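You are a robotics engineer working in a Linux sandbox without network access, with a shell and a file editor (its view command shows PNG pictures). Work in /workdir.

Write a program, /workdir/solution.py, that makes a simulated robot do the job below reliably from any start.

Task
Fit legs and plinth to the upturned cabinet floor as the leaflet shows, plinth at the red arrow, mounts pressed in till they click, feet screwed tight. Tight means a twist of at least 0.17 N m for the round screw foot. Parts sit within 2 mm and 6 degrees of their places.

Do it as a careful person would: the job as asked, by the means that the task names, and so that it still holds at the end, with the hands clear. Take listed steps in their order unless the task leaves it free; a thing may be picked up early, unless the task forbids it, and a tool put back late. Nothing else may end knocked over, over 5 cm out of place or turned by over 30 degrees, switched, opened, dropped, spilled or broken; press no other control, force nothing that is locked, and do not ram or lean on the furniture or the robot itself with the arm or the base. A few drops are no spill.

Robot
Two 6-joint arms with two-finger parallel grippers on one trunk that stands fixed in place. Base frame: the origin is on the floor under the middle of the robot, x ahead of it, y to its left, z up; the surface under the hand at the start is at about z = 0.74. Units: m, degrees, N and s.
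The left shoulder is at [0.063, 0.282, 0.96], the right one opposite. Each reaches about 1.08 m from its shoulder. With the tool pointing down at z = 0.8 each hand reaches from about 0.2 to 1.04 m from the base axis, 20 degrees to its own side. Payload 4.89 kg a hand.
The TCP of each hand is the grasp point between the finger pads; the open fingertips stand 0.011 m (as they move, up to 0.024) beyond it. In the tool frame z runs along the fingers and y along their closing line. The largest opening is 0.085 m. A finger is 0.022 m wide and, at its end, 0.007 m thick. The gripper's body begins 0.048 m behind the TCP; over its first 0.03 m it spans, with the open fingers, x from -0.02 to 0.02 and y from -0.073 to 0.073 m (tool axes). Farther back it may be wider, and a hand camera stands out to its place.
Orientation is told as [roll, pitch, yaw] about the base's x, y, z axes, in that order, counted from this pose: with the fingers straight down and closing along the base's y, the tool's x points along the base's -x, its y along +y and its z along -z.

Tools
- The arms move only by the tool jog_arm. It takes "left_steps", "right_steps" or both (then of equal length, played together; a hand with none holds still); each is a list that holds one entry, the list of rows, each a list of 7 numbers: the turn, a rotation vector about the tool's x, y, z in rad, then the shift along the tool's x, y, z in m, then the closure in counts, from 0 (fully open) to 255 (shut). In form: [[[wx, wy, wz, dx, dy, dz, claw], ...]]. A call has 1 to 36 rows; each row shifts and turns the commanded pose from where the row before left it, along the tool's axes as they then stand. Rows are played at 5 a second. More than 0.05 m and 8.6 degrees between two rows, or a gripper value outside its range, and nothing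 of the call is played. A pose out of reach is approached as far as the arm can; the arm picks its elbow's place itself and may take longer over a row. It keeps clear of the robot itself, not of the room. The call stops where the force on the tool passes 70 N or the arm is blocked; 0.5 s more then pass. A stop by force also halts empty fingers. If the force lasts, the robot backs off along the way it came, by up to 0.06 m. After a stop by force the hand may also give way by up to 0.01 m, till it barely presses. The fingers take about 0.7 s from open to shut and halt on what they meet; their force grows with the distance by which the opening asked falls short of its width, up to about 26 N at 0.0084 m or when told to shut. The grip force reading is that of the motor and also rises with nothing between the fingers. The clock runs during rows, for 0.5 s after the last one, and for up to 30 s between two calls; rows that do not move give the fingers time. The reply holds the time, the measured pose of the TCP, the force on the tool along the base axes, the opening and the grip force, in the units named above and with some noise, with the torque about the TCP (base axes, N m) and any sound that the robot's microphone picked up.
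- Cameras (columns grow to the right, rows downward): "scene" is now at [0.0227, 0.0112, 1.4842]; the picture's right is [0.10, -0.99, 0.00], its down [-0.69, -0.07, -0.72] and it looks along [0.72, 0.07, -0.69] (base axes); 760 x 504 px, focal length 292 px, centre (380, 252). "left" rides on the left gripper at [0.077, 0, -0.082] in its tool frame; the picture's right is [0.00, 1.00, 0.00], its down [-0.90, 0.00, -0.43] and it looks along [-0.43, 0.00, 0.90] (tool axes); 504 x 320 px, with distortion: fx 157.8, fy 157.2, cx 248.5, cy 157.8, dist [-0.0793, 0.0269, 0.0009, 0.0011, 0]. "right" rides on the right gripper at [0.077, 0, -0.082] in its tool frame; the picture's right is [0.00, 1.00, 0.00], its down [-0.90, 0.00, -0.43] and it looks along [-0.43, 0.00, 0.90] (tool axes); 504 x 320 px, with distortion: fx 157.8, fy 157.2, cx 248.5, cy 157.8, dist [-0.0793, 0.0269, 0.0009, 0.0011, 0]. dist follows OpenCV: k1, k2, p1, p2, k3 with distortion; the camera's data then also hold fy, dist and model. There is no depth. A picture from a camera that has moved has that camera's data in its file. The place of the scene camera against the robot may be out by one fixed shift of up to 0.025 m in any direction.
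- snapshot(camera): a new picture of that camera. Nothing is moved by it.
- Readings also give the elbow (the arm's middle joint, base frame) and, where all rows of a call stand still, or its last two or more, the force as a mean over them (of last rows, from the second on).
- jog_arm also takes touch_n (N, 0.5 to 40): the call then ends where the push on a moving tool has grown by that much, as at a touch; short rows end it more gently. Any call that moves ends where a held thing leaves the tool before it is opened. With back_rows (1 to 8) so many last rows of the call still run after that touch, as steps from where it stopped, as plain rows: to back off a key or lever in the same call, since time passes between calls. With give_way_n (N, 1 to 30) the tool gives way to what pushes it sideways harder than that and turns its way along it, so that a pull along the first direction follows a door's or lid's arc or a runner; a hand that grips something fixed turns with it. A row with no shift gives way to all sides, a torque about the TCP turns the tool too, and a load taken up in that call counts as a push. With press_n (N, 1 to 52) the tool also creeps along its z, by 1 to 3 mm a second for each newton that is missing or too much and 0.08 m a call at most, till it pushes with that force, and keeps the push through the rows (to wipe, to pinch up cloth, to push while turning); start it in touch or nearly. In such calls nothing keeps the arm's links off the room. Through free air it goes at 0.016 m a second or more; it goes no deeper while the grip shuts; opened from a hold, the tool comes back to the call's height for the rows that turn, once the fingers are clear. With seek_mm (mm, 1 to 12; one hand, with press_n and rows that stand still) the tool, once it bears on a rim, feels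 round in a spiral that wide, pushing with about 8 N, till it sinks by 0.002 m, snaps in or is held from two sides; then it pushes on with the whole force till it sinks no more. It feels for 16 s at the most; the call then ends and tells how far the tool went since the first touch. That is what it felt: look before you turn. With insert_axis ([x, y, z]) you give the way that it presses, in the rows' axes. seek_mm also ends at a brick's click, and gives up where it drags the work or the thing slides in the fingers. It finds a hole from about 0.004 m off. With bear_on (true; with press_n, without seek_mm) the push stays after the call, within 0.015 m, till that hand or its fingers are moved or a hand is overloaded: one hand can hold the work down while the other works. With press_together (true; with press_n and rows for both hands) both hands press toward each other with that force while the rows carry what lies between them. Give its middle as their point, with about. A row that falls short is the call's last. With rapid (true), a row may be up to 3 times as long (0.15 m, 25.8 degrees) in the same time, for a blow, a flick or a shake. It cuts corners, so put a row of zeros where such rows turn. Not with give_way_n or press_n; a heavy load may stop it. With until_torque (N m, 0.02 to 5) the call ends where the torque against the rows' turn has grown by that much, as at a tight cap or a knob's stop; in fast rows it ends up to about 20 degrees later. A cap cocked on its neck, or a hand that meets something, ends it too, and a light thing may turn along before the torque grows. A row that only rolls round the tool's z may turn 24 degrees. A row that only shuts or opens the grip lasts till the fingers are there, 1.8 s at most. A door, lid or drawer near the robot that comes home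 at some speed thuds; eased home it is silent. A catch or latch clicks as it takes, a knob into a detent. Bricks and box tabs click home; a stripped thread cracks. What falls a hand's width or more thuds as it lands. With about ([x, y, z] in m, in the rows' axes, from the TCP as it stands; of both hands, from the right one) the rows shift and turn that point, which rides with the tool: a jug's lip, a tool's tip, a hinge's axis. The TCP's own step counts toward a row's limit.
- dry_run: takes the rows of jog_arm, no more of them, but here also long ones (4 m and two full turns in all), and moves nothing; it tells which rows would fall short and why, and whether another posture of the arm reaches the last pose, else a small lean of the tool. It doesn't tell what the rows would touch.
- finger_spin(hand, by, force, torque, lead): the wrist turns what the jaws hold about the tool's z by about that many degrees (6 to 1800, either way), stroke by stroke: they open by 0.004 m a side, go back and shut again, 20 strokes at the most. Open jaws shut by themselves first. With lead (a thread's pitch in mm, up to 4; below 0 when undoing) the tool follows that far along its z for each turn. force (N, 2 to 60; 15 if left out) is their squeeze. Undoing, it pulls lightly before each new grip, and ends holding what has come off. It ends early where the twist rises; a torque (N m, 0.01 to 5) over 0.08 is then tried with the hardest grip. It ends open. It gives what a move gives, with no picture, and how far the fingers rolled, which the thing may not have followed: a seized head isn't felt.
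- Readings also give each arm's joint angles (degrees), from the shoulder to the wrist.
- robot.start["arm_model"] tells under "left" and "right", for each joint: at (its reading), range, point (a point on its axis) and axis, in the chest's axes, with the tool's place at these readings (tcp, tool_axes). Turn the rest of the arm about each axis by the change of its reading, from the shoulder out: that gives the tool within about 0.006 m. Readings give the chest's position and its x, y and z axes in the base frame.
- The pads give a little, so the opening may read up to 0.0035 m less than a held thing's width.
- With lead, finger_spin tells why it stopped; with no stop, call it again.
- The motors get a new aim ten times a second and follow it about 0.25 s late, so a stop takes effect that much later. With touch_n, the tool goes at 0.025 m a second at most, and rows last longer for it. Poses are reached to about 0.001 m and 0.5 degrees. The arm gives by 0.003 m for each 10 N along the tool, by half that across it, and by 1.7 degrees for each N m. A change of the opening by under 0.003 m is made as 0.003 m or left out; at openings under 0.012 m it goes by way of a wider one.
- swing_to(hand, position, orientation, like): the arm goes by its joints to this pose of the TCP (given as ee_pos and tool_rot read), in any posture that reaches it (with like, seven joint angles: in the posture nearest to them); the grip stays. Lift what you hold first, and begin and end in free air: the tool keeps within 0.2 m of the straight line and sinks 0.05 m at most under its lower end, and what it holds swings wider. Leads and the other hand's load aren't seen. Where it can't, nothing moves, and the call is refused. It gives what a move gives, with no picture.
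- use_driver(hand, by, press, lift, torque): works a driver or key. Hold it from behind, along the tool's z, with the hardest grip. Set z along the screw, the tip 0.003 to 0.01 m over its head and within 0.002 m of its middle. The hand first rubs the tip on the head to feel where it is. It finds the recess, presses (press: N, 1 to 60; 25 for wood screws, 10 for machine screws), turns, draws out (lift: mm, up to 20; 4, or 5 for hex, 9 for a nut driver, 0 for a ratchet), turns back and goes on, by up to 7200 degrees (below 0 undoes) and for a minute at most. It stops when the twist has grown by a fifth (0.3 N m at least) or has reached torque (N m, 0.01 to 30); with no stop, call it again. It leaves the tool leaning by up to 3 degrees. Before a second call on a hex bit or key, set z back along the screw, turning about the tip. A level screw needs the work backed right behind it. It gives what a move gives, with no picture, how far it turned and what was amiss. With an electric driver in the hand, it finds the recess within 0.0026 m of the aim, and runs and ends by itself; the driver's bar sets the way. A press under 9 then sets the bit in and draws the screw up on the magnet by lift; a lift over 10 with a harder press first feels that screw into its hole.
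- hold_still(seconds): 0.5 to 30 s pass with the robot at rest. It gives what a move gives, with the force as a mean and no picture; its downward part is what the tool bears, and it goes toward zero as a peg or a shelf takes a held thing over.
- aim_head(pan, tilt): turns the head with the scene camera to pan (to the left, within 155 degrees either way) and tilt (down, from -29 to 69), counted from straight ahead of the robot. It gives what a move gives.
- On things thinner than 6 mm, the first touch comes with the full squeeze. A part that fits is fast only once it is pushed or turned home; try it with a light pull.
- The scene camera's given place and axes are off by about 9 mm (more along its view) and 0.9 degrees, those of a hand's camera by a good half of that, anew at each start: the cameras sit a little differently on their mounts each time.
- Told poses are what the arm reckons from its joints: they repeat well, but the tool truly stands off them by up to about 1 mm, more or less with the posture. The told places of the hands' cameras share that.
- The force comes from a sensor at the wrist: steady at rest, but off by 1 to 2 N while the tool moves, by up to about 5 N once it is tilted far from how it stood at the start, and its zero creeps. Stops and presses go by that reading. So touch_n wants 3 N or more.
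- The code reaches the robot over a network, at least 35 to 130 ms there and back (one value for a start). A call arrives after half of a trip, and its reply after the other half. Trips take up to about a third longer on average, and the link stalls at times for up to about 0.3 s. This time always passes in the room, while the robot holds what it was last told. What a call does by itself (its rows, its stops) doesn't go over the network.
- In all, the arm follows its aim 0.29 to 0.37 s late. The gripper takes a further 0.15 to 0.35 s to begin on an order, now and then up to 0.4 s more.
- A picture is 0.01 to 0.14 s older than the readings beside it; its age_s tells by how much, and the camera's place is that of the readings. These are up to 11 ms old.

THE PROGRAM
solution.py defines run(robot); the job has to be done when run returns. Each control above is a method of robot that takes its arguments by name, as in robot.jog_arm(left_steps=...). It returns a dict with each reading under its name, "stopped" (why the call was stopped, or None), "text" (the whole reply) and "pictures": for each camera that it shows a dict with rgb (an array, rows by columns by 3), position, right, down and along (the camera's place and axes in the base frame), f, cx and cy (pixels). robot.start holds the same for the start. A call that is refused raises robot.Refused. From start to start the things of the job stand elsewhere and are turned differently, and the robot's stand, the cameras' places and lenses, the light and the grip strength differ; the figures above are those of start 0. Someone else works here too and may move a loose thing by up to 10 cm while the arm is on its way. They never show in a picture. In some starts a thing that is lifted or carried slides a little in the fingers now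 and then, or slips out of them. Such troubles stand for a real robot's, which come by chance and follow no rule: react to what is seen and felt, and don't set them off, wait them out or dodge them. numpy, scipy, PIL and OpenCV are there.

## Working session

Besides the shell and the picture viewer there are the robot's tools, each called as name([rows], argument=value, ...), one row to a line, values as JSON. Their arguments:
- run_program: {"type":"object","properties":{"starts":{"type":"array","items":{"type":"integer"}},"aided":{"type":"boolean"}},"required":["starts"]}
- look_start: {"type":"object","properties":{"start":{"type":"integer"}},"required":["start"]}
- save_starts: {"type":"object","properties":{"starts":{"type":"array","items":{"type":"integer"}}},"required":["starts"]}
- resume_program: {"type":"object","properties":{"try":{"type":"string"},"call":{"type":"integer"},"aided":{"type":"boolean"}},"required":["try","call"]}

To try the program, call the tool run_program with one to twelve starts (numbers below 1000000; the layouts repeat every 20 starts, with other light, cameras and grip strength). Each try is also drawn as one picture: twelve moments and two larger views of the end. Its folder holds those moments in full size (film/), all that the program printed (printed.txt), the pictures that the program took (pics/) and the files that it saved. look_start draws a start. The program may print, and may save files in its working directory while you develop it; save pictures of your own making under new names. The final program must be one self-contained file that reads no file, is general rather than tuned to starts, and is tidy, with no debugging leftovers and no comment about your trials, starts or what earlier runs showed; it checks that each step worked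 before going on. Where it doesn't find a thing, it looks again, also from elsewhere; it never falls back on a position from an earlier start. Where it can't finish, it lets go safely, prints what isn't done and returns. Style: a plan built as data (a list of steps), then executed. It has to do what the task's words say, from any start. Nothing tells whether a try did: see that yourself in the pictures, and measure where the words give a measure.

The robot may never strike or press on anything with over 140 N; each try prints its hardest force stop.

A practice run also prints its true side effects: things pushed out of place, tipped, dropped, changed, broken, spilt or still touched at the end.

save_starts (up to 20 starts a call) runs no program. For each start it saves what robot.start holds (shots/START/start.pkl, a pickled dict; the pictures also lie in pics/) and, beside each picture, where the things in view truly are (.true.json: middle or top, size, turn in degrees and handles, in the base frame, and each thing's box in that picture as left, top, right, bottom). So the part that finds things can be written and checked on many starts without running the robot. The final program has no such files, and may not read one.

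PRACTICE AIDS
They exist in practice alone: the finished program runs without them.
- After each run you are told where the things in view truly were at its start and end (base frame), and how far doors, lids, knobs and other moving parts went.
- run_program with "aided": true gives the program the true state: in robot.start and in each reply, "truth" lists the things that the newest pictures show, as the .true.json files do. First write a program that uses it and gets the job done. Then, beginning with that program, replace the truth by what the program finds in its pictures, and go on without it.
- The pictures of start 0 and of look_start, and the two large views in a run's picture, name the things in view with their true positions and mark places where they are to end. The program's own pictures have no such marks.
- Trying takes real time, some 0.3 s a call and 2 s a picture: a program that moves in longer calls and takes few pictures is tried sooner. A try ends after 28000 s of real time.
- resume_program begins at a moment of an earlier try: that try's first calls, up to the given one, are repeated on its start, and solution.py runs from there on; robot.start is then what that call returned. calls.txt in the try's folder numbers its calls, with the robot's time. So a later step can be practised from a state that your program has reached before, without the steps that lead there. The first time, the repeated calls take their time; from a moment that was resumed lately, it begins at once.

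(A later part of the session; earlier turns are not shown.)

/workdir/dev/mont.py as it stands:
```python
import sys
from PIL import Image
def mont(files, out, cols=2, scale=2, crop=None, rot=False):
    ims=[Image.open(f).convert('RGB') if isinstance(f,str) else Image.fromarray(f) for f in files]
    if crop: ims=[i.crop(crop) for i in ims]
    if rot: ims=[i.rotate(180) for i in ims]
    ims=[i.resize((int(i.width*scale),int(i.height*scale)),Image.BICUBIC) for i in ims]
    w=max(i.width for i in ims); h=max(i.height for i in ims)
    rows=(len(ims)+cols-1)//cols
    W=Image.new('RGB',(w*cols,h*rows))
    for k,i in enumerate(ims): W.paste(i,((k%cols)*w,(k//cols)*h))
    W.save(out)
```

resume_program(try="009_start106", call=299, aided=true)

```text
start 106: the program ran to its end; ended at 492 s after 18 calls; force stops 0; side effects: none; picture: runs/010_start106/film.png
truly, at the start (base frame, m): upturned cabinet floor middle [0.735, 0.13, 0.75], turned -90.0 degrees; square black leg middle [0.725, 0.344, 0.79], turned -90.0 degrees; square black leg middle [0.725, -0.066, 0.79], turned -177.0 degrees; square black leg middle [0.822, 0.496, 0.789], turned 151.0 degrees; square black leg middle [0.694, -0.13, 0.79], turned -87.0 degrees; orange plinth catch middle [0.625, 0.35, 0.757], turned -90.0 degrees; orange plinth catch middle [0.593, -0.097, 0.757], turned -87.0 degrees; green plinth middle [0.799, -0.176, 0.798], turned -87.0 degrees; silver plinth vent middle [0.871, 0.401, 0.773], turned 38.0 degrees; grey leg mount middle [0.599, 0.604, 0.758], turned -176.0 degrees; grey leg mount middle [0.573, 0.448, 0.763], turned -179.0 degrees; grey leg mount middle [0.6, -0.197, 0.768], turned -87.0 degrees; grey leg mount middle [0.605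, -0.291, 0.768], turned -87.0 degrees; round screw foot middle [0.725, 0.538, 0.768], turned -90.0 degrees; round screw foot middle [0.697, 0.44, 0.767], turned -4.0 degrees; round screw foot middle [0.698, -0.208, 0.768], turned -87.0 degrees
truly, at the end (base frame, m): upturned cabinet floor middle [0.735, 0.13, 0.75], turned -90.0 degrees; square black leg middle [0.725, 0.344, 0.79], turned -90.0 degrees; square black leg middle [0.657, 0.032, 0.808], turned 180.0 degrees; square black leg middle [0.822, 0.496, 0.789], turned 151.0 degrees; square black leg middle [0.658, 0.228, 0.809], turned -90.0 degrees; orange plinth catch middle [0.647, 0.032, 0.818], turned -90.0 degrees; orange plinth catch middle [0.648, 0.228, 0.819], turned -90.0 degrees; green plinth middle [0.799, -0.176, 0.798], turned -87.0 degrees; silver plinth vent middle [0.871, 0.401, 0.773], turned 38.0 degrees; grey leg mount middle [0.599, 0.604, 0.758], turned -176.0 degrees; grey leg mount middle [0.573, 0.448, 0.763], turned -179.0 degrees; grey leg mount middle [0.657, 0.228, 0.769], turned -91.0 degrees; grey leg mount middle [0.657, 0.032, 0.768], turned -90.0 degrees; round screw foot middle [0.725, 0.538, 0.768], turned -90.0 degrees; round screw foot middle [0.697, 0.44, 0.767], turned -4.0 degrees; round screw foot middle [0.658, 0.228, 0.852], turned 169.0 degrees
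, 'by': 360, 'force': 15, 'torque': 0.25, 'lead': 3} t 424.1 | None | ['fingers rolled: 360.0', 'strokes: 4'] ['fingers rolled', 'strokes', 'truth']
   spin [-1.   3.8 15.3] [ 0.5 -0.2  0.4] F [ 0.1 -0.1 -0.1] T [0.   0.03 0.  ] gap 74.5 
   > hold_still {'seconds': 0.5} t 425.2 | None | [] ['truth']
foot [-0.  -0.  12.8] [ 0. -0.  0.]
   > finger_spin {'hand': 'right', 'by': 360, 'force': 15, 'torque': 0.25, 'lead': 3} t 457.6 | None | ['fingers rolled: 360.0', 'strokes: 4'] ['fingers rolled', 'strokes', 'truth']
   spin [-1.9  4.9 17.1] [-0.   0.8  0.4] F [ 0.2 -0.2  0.1] T [0.01 0.03 0.01] gap 74.5 
   > hold_still {'seconds': 0.5} t 458.7 | None | [] ['truth']
foot [ 0.  -0.  10.9] [0. 0. 0.]
   > finger_spin {'hand': 'right', 'by': 360, 'force': 15, 'torque': 0.25, 'lead': 3} t 480.3 | the grip shut on nothing | ['heard: pop', 'fingers rolled: 110.0', 'strokes: 2', 'stopped: the grip shut on nothing'] ['heard', 'fingers rolled', 'strokes', 'truth']
   spin [ 0.9  7.7 27.9] [ 2.7  3.  70.3] F [-0.3 -0.3  0. ] T [ 0.02 -0.04 -0.01] gap 0.0 pop
   > hold_still {'seconds': 0.5} t 481.4 | None | [] ['truth']
foot [0.  0.  0.5] [-0.  0. -0.]
   > finger_spin {'hand': 'right', 'by': 360, 'force': 15, 'torque': 0.25, 'lead': 3} t 483.8 | the jaws are shut, and hold nothing | ['fingers rolled: 0.0', 'strokes: 0', 'stopped: the jaws are shut, and hold nothing'] ['fingers rolled', 'strokes', 'truth']
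   spin [ 0.9  7.7 27.9] [ 2.7  3.  70.3] F [-0.3 -0.4  0.1] T [ 0.04 -0.03 -0.02] gap 0.0 
   > hold_still {'seconds': 0.5} t 484.9 | None | [] ['truth']
foot [0.  0.  0.4] [-0.  0. -0.]
   > finger_spin {'hand': 'right', 'by': 360, 'force': 15, 'torque': 0.25, 'lead': 3} t 487.3 | the jaws are shut, and hold nothing | ['fingers rolled: 0.0', 'strokes: 0', 'stopped: the jaws are shut, and hold nothing'] ['fingers rolled', 'strokes', 'truth']
   spin [ 0.9  7.7 27.9] [ 2.7  3.  70.3] F [-0.2 -0.4  0. ] T [ 0.04 -0.02 -0.02] gap 0.0 
   > hold_still {'seconds': 0.5} t 488.4 | None | [] ['truth']
foot [0.  0.  0.4] [-0.  0. -0.]
   > finger_spin {'hand': 'right', 'by': 360, 'force': 15, 'torque': 0.25, 'lead': 3} t 490.9 | the jaws are shut, and hold nothing | ['fingers rolled: 0.0', 'strokes: 0', 'stopped: the jaws are shut, and hold nothing'] ['fingers rolled', 'strokes', 'truth']
   spin [ 0.9  7.7 27.9] [ 2.7  3.  70.3] F [-0.3 -0.3  0. ] T [ 0.03 -0.03 -0.02] gap 0.0 
   > hold_still {'seconds': 0.5} t 491.9 | None | [] ['truth']
foot [0.  0.  0.4] [-0.  0. -0.]
```

```bash
cd /workdir && d=$(ls -d runs/* | tail -1); head -5 $d/printed.txt | cut -c1-250; python -c "
import sys; sys.path.insert(0,'dev')
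from mont import mont
import glob
mont(sorted(glob.glob('$d/pics/*right.png'))[-6:][:4],'pics/a.png',2,2.4,crop=(130,40,370,240),rot=True)"; ls $d/pics | head -20
```

```text
   > finger_spin {'hand': 'right', 'by': 360, 'force': 15, 'torque': 0.25, 'lead': 3} t 424.1 | None | ['fingers rolled: 360.0', 'strokes: 4'] ['fingers rolled', 'strokes', 'truth']
   spin [-1.   3.8 15.3] [ 0.5 -0.2  0.4] F [ 0.1 -0.1 -0.1] T [0.   0.03 0.  ] gap 74.5 
   > hold_still {'seconds': 0.5} t 425.2 | None | [] ['truth']
foot [-0.  -0.  12.8] [ 0. -0.  0.]
   > finger_spin {'hand': 'right', 'by': 360, 'force': 15, 'torque': 0.25, 'lead': 3} t 457.6 | None | ['fingers rolled: 360.0', 'strokes: 4'] ['fingers rolled', 'strokes', 'truth']
346_right.json
346_right.png
350_right.json
350_right.png
353_right.json
353_right.png
357_right.json
357_right.png
360_right.json
360_right.png
363_right.json
363_right.png
```

View /workdir/pics/a.png

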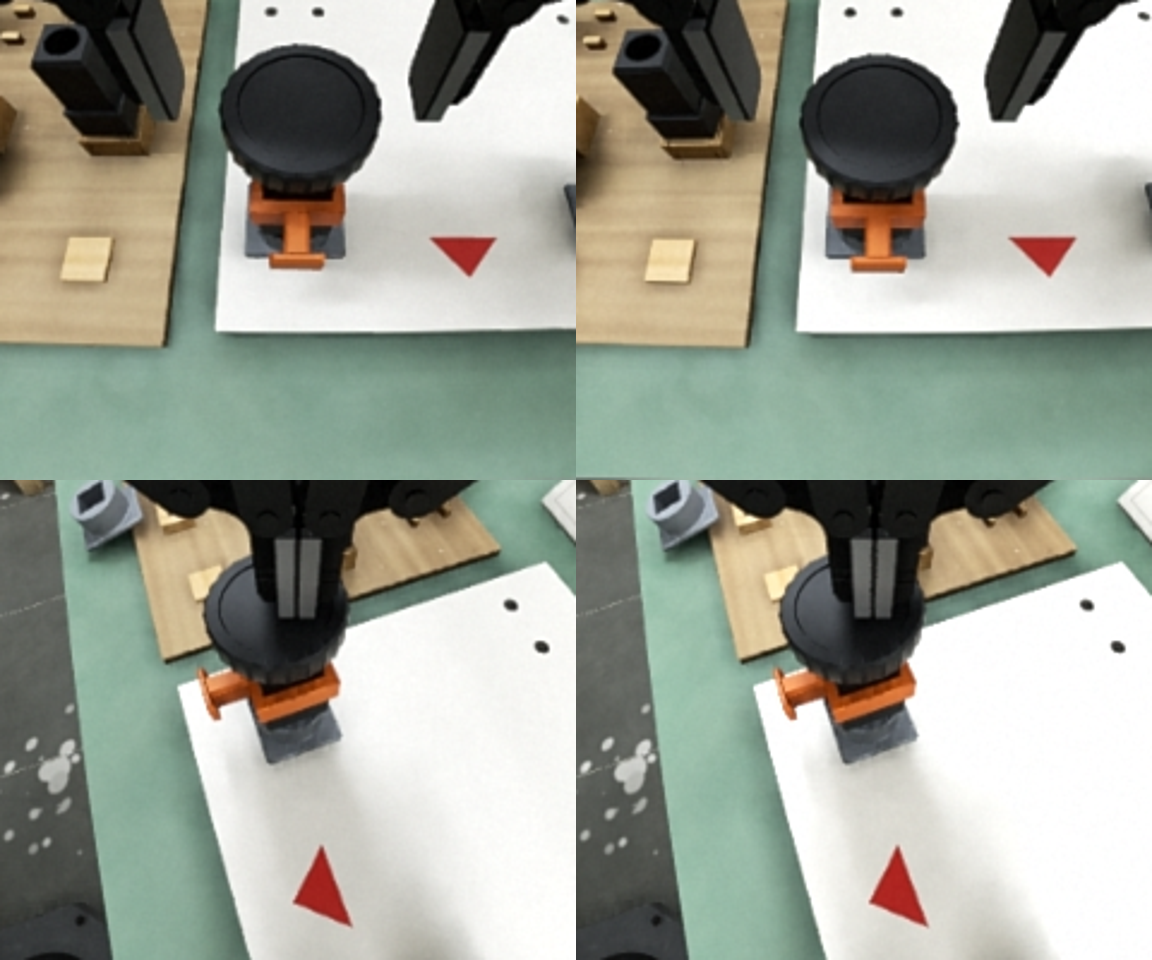

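```bash
cd /workdir && ls -la . dev data runs | head -120 && wc -l dev/*.py && cat solution.py
```

```text
.:
total 64
drwxr-xr-x  8 agent agent  4096 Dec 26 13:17 .
drwxr-xr-x 22 root  root   4096 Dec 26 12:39 ..
-rw-r--r--  1 agent agent 27006 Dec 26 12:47 all.txt
drwxr-xr-x  2 agent agent  4096 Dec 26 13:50 data
drwxr-xr-x  3 agent agent  4096 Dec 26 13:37 dev
drwxr-xr-x  2 agent agent  4096 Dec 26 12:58 pics
drwxr-xr-x 28 agent agent  4096 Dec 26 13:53 runs
drwxr-xr-x 22 agent agent  4096 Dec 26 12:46 shots
-rw-r--r--  1 agent agent   526 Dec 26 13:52 solution.py
drwxr-xr-x  3 agent agent  4096 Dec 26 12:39 start0

data:
total 271804
drwxr-xr-x 2 agent agent     4096 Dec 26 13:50 .
drwxr-xr-x 8 agent agent     4096 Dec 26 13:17 ..
-rw-r--r-- 1 agent agent     9981 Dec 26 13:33 boards.pkl
-rw-r--r-- 1 agent agent    12093 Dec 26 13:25 cal.pkl
-rw-r--r-- 1 agent agent      474 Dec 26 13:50 g.pkl
-rw-r--r-- 1 agent agent 13936666 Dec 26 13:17 s100.pkl
-rw-r--r-- 1 agent agent 13936655 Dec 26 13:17 s101.pkl
-rw-r--r-- 1 agent agent 13936659 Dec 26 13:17 s102.pkl
-rw-r--r-- 1 agent agent 13936667 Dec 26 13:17 s103.pkl
-rw-r--r-- 1 agent agent 13936658 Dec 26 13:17 s104.pkl
-rw-r--r-- 1 agent agent 13936663 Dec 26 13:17 s105.pkl
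-rw-r--r-- 1 agent agent 13936657 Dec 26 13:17 s106.pkl
-rw-r--r-- 1 agent agent 13936661 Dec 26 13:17 s107.pkl
-rw-r--r-- 1 agent agent 13936658 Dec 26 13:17 s108.pkl
-rw-r--r-- 1 agent agent 13936661 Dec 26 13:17 s109.pkl
-rw-r--r-- 1 agent agent 13936654 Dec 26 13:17 s110.pkl
-rw-r--r-- 1 agent agent 13936664 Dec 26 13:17 s111.pkl
-rw-r--r-- 1 agent agent 13452092 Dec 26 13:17 s112.pkl
-rw-r--r-- 1 agent agent 13936653 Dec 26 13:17 s113.pkl
-rw-r--r-- 1 agent agent 13936666 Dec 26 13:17 s114.pkl
-rw-r--r-- 1 agent agent 13936656 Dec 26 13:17 s115.pkl
-rw-r--r-- 1 agent agent 13936660 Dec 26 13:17 s116.pkl
-rw-r--r-- 1 agent agent 13936657 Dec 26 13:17 s117.pkl
-rw-r--r-- 1 agent agent 13936668 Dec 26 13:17 s118.pkl
-rw-r--r-- 1 agent agent 13936655 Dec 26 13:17 s119.pkl

dev:
total 144
drwxr-xr-x 3 agent agent  4096 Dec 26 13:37 .
drwxr-xr-x 8 agent agent  4096 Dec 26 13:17 ..
drwxr-xr-x 2 agent agent  4096 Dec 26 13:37 __pycache__
-rw-r--r-- 1 agent agent  3633 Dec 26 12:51 base0.py
-rw-r--r-- 1 agent agent  2659 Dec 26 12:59 cal0.py
-rw-r--r-- 1 agent agent   878 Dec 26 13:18 col0.py
-rw-r--r-- 1 agent agent   293 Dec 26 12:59 delta1.pkl
-rw-r--r-- 1 agent agent  9265 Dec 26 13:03 dims.py
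-rw-r--r-- 1 agent agent  3443 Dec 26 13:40 exp.py
-rw-r--r-- 1 agent agent  1432 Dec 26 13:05 floor0.py
-rw-r--r-- 1 agent agent  1792 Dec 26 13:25 lib.py
-rw-r--r-- 1 agent agent   600 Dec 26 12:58 look.py
-rw-r--r-- 1 agent agent  1756 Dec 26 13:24 m0_head.py
-rw-r--r-- 1 agent agent 11115 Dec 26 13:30 m1_shapes.py
-rw-r--r-- 1 agent agent 18030 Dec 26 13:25 m2_vision.py
-rw-r--r-- 1 agent agent  7095 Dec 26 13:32 m3_find.py
-rw-r--r-- 1 agent agent  7855 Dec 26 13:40 m4_arm.py
-rw-r--r-- 1 agent agent   588 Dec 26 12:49 mont.py
-rw-r--r-- 1 agent agent  7154 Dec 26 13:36 survey_solution.py
-rw-r--r-- 1 agent agent   803 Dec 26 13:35 t1.py
-rw-r--r-- 1 agent agent   774 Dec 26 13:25 t_blob.py
-rw-r--r-- 1 agent agent   786 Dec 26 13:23 t_cal.py
-rw-r--r-- 1 agent agent  1763 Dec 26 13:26 t_det.py
-rw-r--r-- 1 agent agent   737 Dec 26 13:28 t_ortho.py
-rw-r--r-- 1 agent agent  1654 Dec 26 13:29 t_tray.py

runs:
total 112
drwxr-xr-x 28 agent agent 4096 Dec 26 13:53 .
drwxr-xr-x  8 agent agent 4096 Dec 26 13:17 ..
drwxr-xr-x  3 agent agent 4096 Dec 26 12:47 002_start1
drwxr-xr-x  4 agent agent 4096 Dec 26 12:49 003_start1
drwxr-xr-x  4 agent agent 4096 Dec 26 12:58 004_start1
drwxr-xr-x  4 agent agent 4096 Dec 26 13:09 005_start100
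drwxr-xr-x  4 agent agent 4096 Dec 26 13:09 005_start101
drwxr-xr-x  4 agent agent 4096 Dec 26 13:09 005_start102
drwxr-xr-x  4 agent agent 4096 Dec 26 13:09 005_start103
drwxr-xr-x  4 agent agent 4096 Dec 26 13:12 006_start104
drwxr-xr-x  4 agent agent 4096 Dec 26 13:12 006_start105
drwxr-xr-x  4 agent agent 4096 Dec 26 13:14 006_start106
drwxr-xr-x  4 agent agent 4096 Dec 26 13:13 006_start107
drwxr-xr-x  4 agent agent 4096 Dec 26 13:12 006_start108
drwxr-xr-x  4 agent agent 4096 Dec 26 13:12 006_start109
drwxr-xr-x  4 agent agent 4096 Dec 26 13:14 006_start110
drwxr-xr-x  4 agent agent 4096 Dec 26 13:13 006_start111
drwxr-xr-x  4 agent agent 4096 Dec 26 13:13 006_start112
drwxr-xr-x  4 agent agent 4096 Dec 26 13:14 006_start113
drwxr-xr-x  4 agent agent 4096 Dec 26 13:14 006_start114
drwxr-xr-x  4 agent agent 4096 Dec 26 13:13 006_start115
drwxr-xr-x  4 agent agent 4096 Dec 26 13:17 007_start116
drwxr-xr-x  4 agent agent 4096 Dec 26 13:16 007_start117
drwxr-xr-x  4 agent agent 4096 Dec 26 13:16 007_start118
drwxr-xr-x  4 agent agent 4096 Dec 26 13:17 007_start119
drwxr-xr-x  4 agent agent 4096 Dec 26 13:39 008_start102
drwxr-xr-x  4 agent agent 4096 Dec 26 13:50 009_start106
drwxr-xr-x  4 agent agent 4096 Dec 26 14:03 010_start106
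   69 dev/base0.py
   50 dev/cal0.py
   15 dev/col0.py
  118 dev/dims.py
   52 dev/exp.py
   24 dev/floor0.py
   30 dev/lib.py
   12 dev/look.py
   81 dev/m0_head.py
  206 dev/m1_shapes.py
  328 dev/m2_vision.py
  129 dev/m3_find.py
  154 dev/m4_arm.py
   12 dev/mont.py
  125 dev/survey_solution.py
   12 dev/t1.py
   17 dev/t_blob.py
   18 dev/t_cal.py
   35 dev/t_det.py
   15 dev/t_ortho.py
   19 dev/t_tray.py
 1521 total
exec(open('/workdir/dev/exp.py').read())
def run(robot):
    r,L,A=setup(robot,106); A.claw=255; r.loud=True
    g,goal=pickle.load(open('/workdir/data/g.pkl','rb'))
    try:
        for k in range(6):
            rep=A.read(r.finger_spin(hand='right',by=360,force=15,torque=0.25,lead=3)); rel(A,g,goal,'spin'); A.aim=A.pose
            v=A.look(); P=refine(FOOT,goal@shift(z=.008),[v],(),(6,6,4,3,2,2,1),(.1,.1,9,.1,.1,.1)); print('foot',pp(inv(goal)@P)); PICS.append(closeup(v,Part(FOOT,P),120,3))
    finally: save(cols=6)
```

```bash
cd /workdir && cat dev/m0_head.py dev/m1_shapes.py
```

```text
"""Fits mounts, legs, catches, feet, plinth and vent to the upturned cabinet floor.

Poses are 4 x 4 matrices in metres; shapes are given in millimetres.
"""
import functools
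import itertools

import cv2
import numpy as np
from scipy import ndimage
from scipy.spatial.transform import Rotation

cv2.setNumThreads(1)

MM = 0.001
TABLE_Z = 0.74
FLOOR_Z = TABLE_Z + 0.02
UP = np.array([0.0, 0.0, 1.0])
norm = np.linalg.norm
inv = np.linalg.inv


class Trouble(Exception):
    """A step did not work out."""


# ---------------------------------------------------------------- geometry

def shift(x=0.0, y=0.0, z=0.0):
    T = np.eye(4)
    T[:3, 3] = x, y, z
    return T


def twist(rotvec):
    T = np.eye(4)
    T[:3, :3] = cv2.Rodrigues(np.asarray(rotvec, float))[0]
    return T


def turn(axis, degrees):
    return twist(np.eye(3)["xyz".index(axis)] * np.radians(degrees))


def rotvec_of(T):
    return Rotation.from_matrix(T[:3, :3]).as_rotvec()


def apply(T, points):
    return points @ T[:3, :3].T + T[:3, 3]


def placed(T, position):
    """The orientation of T at another position."""
    T = T.copy()
    T[:3, 3] = position
    return T


def unit(v):
    return v / (norm(v, axis=-1, keepdims=True) + 1e-12)


def angle(a, b):
    return np.degrees(np.arccos(np.clip(unit(a) @ unit(b), -1, 1)))


def apart(A, B):
    """Distance in metres and angle in degrees between two poses."""
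    cosine = ((A[:3, :3] * B[:3, :3]).sum() - 1) / 2
    return norm(A[:3, 3] - B[:3, 3]), np.degrees(np.arccos(np.clip(cosine, -1, 1)))


def between(A, B, fraction):
    T = A @ twist(rotvec_of(inv(A) @ B) * fraction)
    return placed(T, A[:3, 3] + (B[:3, 3] - A[:3, 3]) * fraction)


def heading(T):
    return np.degrees(np.arctan2(T[1, 0], T[0, 0]))


# ------------------------------------------------------------------ shapes

DARK, GREY, ORANGE, GREEN, WHITE, WOOD, SHINY = range(7)


class Solid:
    """A convex piece, square or round: rings (z, half x[, half y]) stacked about a point (x, y).

    A hole is only a dark patch with a rim, on the level of its last ring.
    """

    def __init__(self, tone, rings, sides=4, at=(0, 0), hole=False, pose=np.eye(4)):
        self.tone, self.hole, self.round = tone, hole, sides > 4
        z, rx, ry = np.array([(r[0], r[1], r[-1]) for r in rings]).T * MM
        around = (np.arange(sides) + 0.5) * 2 * np.pi / sides
        grow = 2 / (1 + np.cos(np.pi / sides)) if self.round else np.sqrt(2)
        self.frame = pose @ shift(at[0] * MM, at[1] * MM, (z[0] + z[-1]) / 2)
        self.half = np.array([rx.max(), ry.max(), (z[-1] - z[0]) / 2])
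        V = apply(self.frame, np.dstack([np.outer(rx, grow * np.cos(around)), np.outer(ry, grow * np.sin(around)),
                                         np.outer(z - (z[0] + z[-1]) / 2, np.ones(sides))]))
        W = np.roll(V, -1, 1)
        walls = unit(np.cross(unit(W - V)[:-1], unit(V[1:] - V[:-1])))
        lid = np.tile(pose[:3, 2], (1, sides, 1))
        faces = np.concatenate([-lid, walls, lid])
        self.corners = V.reshape(-1, 3)
        self.normals = np.vstack([walls.reshape(-1, 3), -lid[0, 0], lid[0, 0]])
        self.offsets = (self.corners @ self.normals.T).max(0)
        if hole:
            self.edges = np.stack([V[-1], W[-1], lid[0], lid[0]], 1)
        else:
            self.edges = np.vstack([np.stack([V, W, faces[:-1], faces[1:]], 2).reshape(-1, 4, 3),
                                    np.stack([V[:-1], V[1:], np.roll(walls, 1, 1), walls], 2).reshape(-1, 4, 3)])

    def holds(self, points):
        return (points @ self.normals.T < self.offsets).all(1)

    def distance(self, points):
        """Signed distance of points from the box or cylinder round this piece."""
        q = np.abs((points - self.frame[:3, 3]) @ self.frame[:3, :3])
        if self.round:
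            q[..., 0], q[..., 1] = np.hypot(q[..., 0], q[..., 1]), -1
        q -= self.half
        return norm(np.maximum(q, 0), axis=-1) + np.minimum(q.max(-1), 0)

    def crossings(self, points, rays):
        """Where the lines through the points enter and leave this piece, in lengths of their rays."""
        slope = rays @ self.normals.T + 1e-15
        t = (self.offsets - points @ self.normals.T) / slope
        return np.where(slope < 0, t, -np.inf).max(1), np.where(slope > 0, t, np.inf).min(1)

    def skin(self, pitch, rng):
        """Points spread over the surface, with their normals."""
        x, y, z = self.half
        count = int(8 * (x * y + y * z + z * x) / pitch ** 2) + 12
        rays = (unit(rng.normal(size=(count, 3))) * self.half) @ self.frame[:3, :3].T
        reach = (self.offsets - self.normals @ self.frame[:3, 3]) / np.maximum(rays @ self.normals.T, 1e-12)
        return self.frame[:3, 3] + rays * reach.min(1)[:, None], self.normals[reach.argmin(1)]


def box(tone, xs, ys, zs, **more):
    half = (abs(xs[1] - xs[0]) / 2, abs(ys[1] - ys[0]) / 2)
    return Solid(tone, [(zs[0], *half), (zs[1], *half)], at=(np.mean(xs), np.mean(ys)), **more)


def square_ring(tone, at, outer, inner, zs):
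    (x, y), (ox, oy), (ix, iy) = at, outer, inner
    return ([box(tone, (x - ox, x + ox), (y + s * iy, y + s * oy), zs) for s in (1, -1)]
            + [box(tone, (x + s * ix, x + s * ox), (y - iy, y + iy), zs) for s in (1, -1)])


class Shape:
    """A rigid thing: its pieces, sample points on its edges and its surface, and the ways it can rest.

    rests are turns (about x, about y) out of the upright pose; symmetry counts the turns about z that look alike.
    """

    def __init__(self, name, solids, symmetry=1, rests=((0, 0),), pitch=2 * MM):
        self.name, self.symmetry, self.tone = name, symmetry, solids[0].tone
        self.solids = [s for s in solids if not s.hole]
        self.rests = [turn("x", a) @ turn("y", b) for a, b in rests]
        self.corners = np.vstack([s.corners for s in self.solids])
        self.middle = (self.corners.max(0) + self.corners.min(0)) / 2
        self.radius = norm(self.corners - self.middle, axis=1).max()
        self.aspects = {}
        edges, skins, rng = [], [], np.random.default_rng(0)
        for solid in solids:
            others = [s for s in self.solids if s is not solid]
            counts = np.maximum(1, np.round(norm(solid.edges[:, 1] - solid.edges[:, 0], axis=1) / pitch)).astype(int)
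            start, end, n1, n2 = np.repeat(solid.edges, counts, 0).transpose(1, 0, 2)
            points = start + (end - start) * np.concatenate([(np.arange(c) + 0.5) / c for c in counts])[:, None]
            keep = np.ones(len(points), bool)
            for other, side in itertools.product(others, (0.3 * MM, -0.3 * MM)):
                if other.tone == solid.tone and not solid.hole:
                    keep &= ~other.holds(points + side * unit(n1 - n2))
            sharp = ((n1 * n2).sum(1) < 0.5) | solid.hole
            edges.append([a[keep] for a in (points, unit(end - start), n1, n2, sharp, keep * solid.tone)])
            points, normals = solid.skin(2 * pitch, rng)
            keep = normals @ solid.frame[:3, 2] > 0.9 if solid.hole else np.ones(len(points), bool)
            for other in solids:
                if other is not solid and not solid.hole:
                    keep &= ~other.holds(points + normals * (-0.2 * MM if other.hole else 0.2 * MM))
            skins.append([a[keep] for a in (points, normals, keep * solid.tone)])
        self.points, self.tangents, self.n1, self.n2, self.sharp, self.edge_tones = map(np.concatenate, zip(*edges))
        self.skin, self.skin_normals, self.skin_tones = map(np.concatenate, zip(*skins))

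    def distance(self, points):
        return np.min([s.distance(points) for s in self.solids], 0)

    def blocking(self, points, eye):
        """For each point: whether this shape lies before it, and whether behind it, as seen from eye."""
        before, behind = np.zeros((2, len(points)), bool)
        for solid in self.solids:
            enter, leave = solid.crossings(points, eye - points)
            before |= (enter < leave) & (leave > 0.002) & (enter < 1)
            behind |= (enter < leave) & (leave <= 0.002)
        return before, behind

    def aspect(self, eye):
        """What shows from eye: edge samples, which of them lie on the outline, and surface samples."""
        rays = eye - self.points
        front1, front2 = (rays * self.n1).sum(1) > 0, (rays * self.n2).sum(1) > 0
        edges = np.flatnonzero((front1 ^ front2) | (front1 & self.sharp))
        skin = np.flatnonzero((unit(eye - self.skin) * self.skin_normals).sum(1) > 0.2)
        lifted = np.vstack([self.points[edges] + 0.1 * MM * (self.n1 + self.n2)[edges],
                            self.skin[skin] + 0.2 * MM * self.skin_normals[skin]])
        before, behind = self.blocking(lifted, eye)
        outline = (front1 ^ front2)[edges] & ~behind[:len(edges)]
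        return edges[~before[:len(edges)]], outline[~before[:len(edges)]], skin[~before[len(edges):]]

    def rough_aspect(self, eye):
        """A few samples of the aspect from about that direction, always equally many."""
        key = tuple(np.round(unit(eye - self.middle) * 4.5).astype(int))
        if key not in self.aspects:
            edges, outline, skin = self.aspect(self.middle + unit(np.array(key) + 0.01) * 0.3)
            self.aspects[key] = [a[np.linspace(0, len(a) - 1, n).astype(int)]
                                 for a, n in ((edges, 48), (edges[outline], 16), (skin, 20))]
        return self.aspects[key]

    def alike(self, pose):
        """The poses that look the same as this one."""
        return [pose @ turn("z", 360 * k / self.symmetry) for k in range(self.symmetry)]


# The floor's origin is the middle of its upper face; its arrow points along -y.
SITES = [(x, y) for y in (-78, 92) for x in (-98, 98)]
HOLES = np.array([(x + dx, y, 0) for x, y in SITES for dx in (-18, 18)]) * MM
FLOOR = Shape("floor", [box(WHITE, (-140, 140), (-140, 140), (-20, 0))], pitch=8 * MM)

MOUNT = Shape("mount", [
    box(GREY, (-27.8, 27.8), (-22.9, 22.9), (0.4, 3.4)),
    Solid(GREY, [(3, 21.4), (24.8, 21.4)], 32),
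    Solid(DARK, [(24, 12.3), (24.8, 12.3)], hole=True),
    *[Solid(GREY, [(-11.8, 3.7), (-10.3, 4.8), (1, 4.8)], 10, (x, 0)) for x in (-18, 18)],
], 2, [(0, 0), (28, 0), (53, 0), (96, 0), (0, 15), (0, 29), (15, 15), (-15, 15), (0, 100), (180, 0), (140, 0)])

LEG = Shape("leg", [
    Solid(DARK, [(-19.8, 9.9), (-16.8, 12), (1, 12)]),
    box(DARK, (-16.7, 16.7), (-16.7, 16.7), (0, 22)),
    Solid(DARK, [(21, 13.9), (58, 13.9), (61, 12.1)]),
    Solid(DARK, [(60, 9.1), (61, 9.1)], 24, hole=True),
], 4, [(0, 0), (90, 0), (78, 0), (102, 0), (180, 0)])

CATCH = Shape("catch", [
    *square_ring(ORANGE, (0, 0), (19.3, 19.3), (14.2, 14.2), (0, 15.8)),
    box(ORANGE, (-5.2, 5.2), (-36, -19), (0.1, 13.6)),
    box(ORANGE, (-10.9, 10.9), (-39.4, -35.4), (0, 13)),
], 1, [(0, 0), (14, 0), (-14, 0), (0, 18), (0, -18), (180, 0), (0, 90), (0, -90), (-90, 0)])

FOOT = Shape("foot", [
    Solid(DARK, [(0.3, 25.4), (11.4, 25.4)], 32),
    Solid(DARK, [(-24, 7), (-22, 8.6), (1, 8.6)], 16),
], 36, [(0, 0), (28, 0), (53, 0), (75, 0), (100, 0), (180, 0)])

PLINTH = Shape("plinth", [
    box(GREEN, (-139.6, 139.6), (-8, 8), (0, 54)),
    *[box(GREEN, (s * 58.4, s * 139.6), (-8, 8), (54, 97.8)) for s in (1, -1)],
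    *[box(DARK, (x + a, x + b), (8, 16.8), (z, 71.6))
      for x in (-98, 98) for a, b, z in ((-16.9, -5.7, 42), (5.7, 16.9, 42), (-5.7, 5.7, 66))],
], 1, [(0, 0), (90, 0), (-97, 0)], 3 * MM)

VENT = Shape("vent", [
    box(DARK, (-58, 58), (-8.5, 8.5), (0, 40)),
    *[box(SHINY, (-64.6, 64.6), (s * 8.5, s * 10.8), (-9.9, 40)) for s in (1, -1)],
], 2, [(0, 0), (90, 0), (180, 0)], 3 * MM)



def tray(half_y, legs, feet, mounts, pad, pins):
    """A tray with the nests that its parts come in; its origin is the middle of its upper face."""
    solids = [box(WOOD, (-137.5, 137.5), (-half_y, half_y), (-9, 0)), Solid(WOOD, [(0, 13), (5, 13)], at=pad)]
    solids += [Solid(WOOD, [(0, 3, 7), (10, 3, 7)], at=at) for at in pins]
    for spots, (x, y), height in ((legs, (20.3, 20.3), 19.3), (feet, (18, 18), 23), (mounts, (14, 32), 11.3)):
        for at in spots:
            solids += [Solid(WOOD, [(0, x, y), (height, x, y)], at=at),
                       Solid(DARK, [(height - 1, x - 8, y - 8), (height, x - 8, y - 8)], at=at, hole=True)]
    return Shape("tray", solids, pitch=5 * MM)


TRAYS = [tray(139.5, [(96, 108), (0, -96)], [(0, 98), (0, 4)], [(-98, 100), (-98, 8)], (-90, -90),
              itertools.product((83, 113), (8, -87))),
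         tray(145, [(0, 120), (0, 52)], [(0, -26), (0, -112)], [(-98, -10), (-98, -104)], (-90, 90),
              itertools.product((86, 110), (60, -60)))]

# The leaflet's origin is the middle of its lower edge; it leans back toward +x.
LEAFLET = Shape("leaflet", [box(WHITE, (0, 2), (-210, 210), (0, 290), pose=turn("y", 20))], pitch=8 * MM)
```

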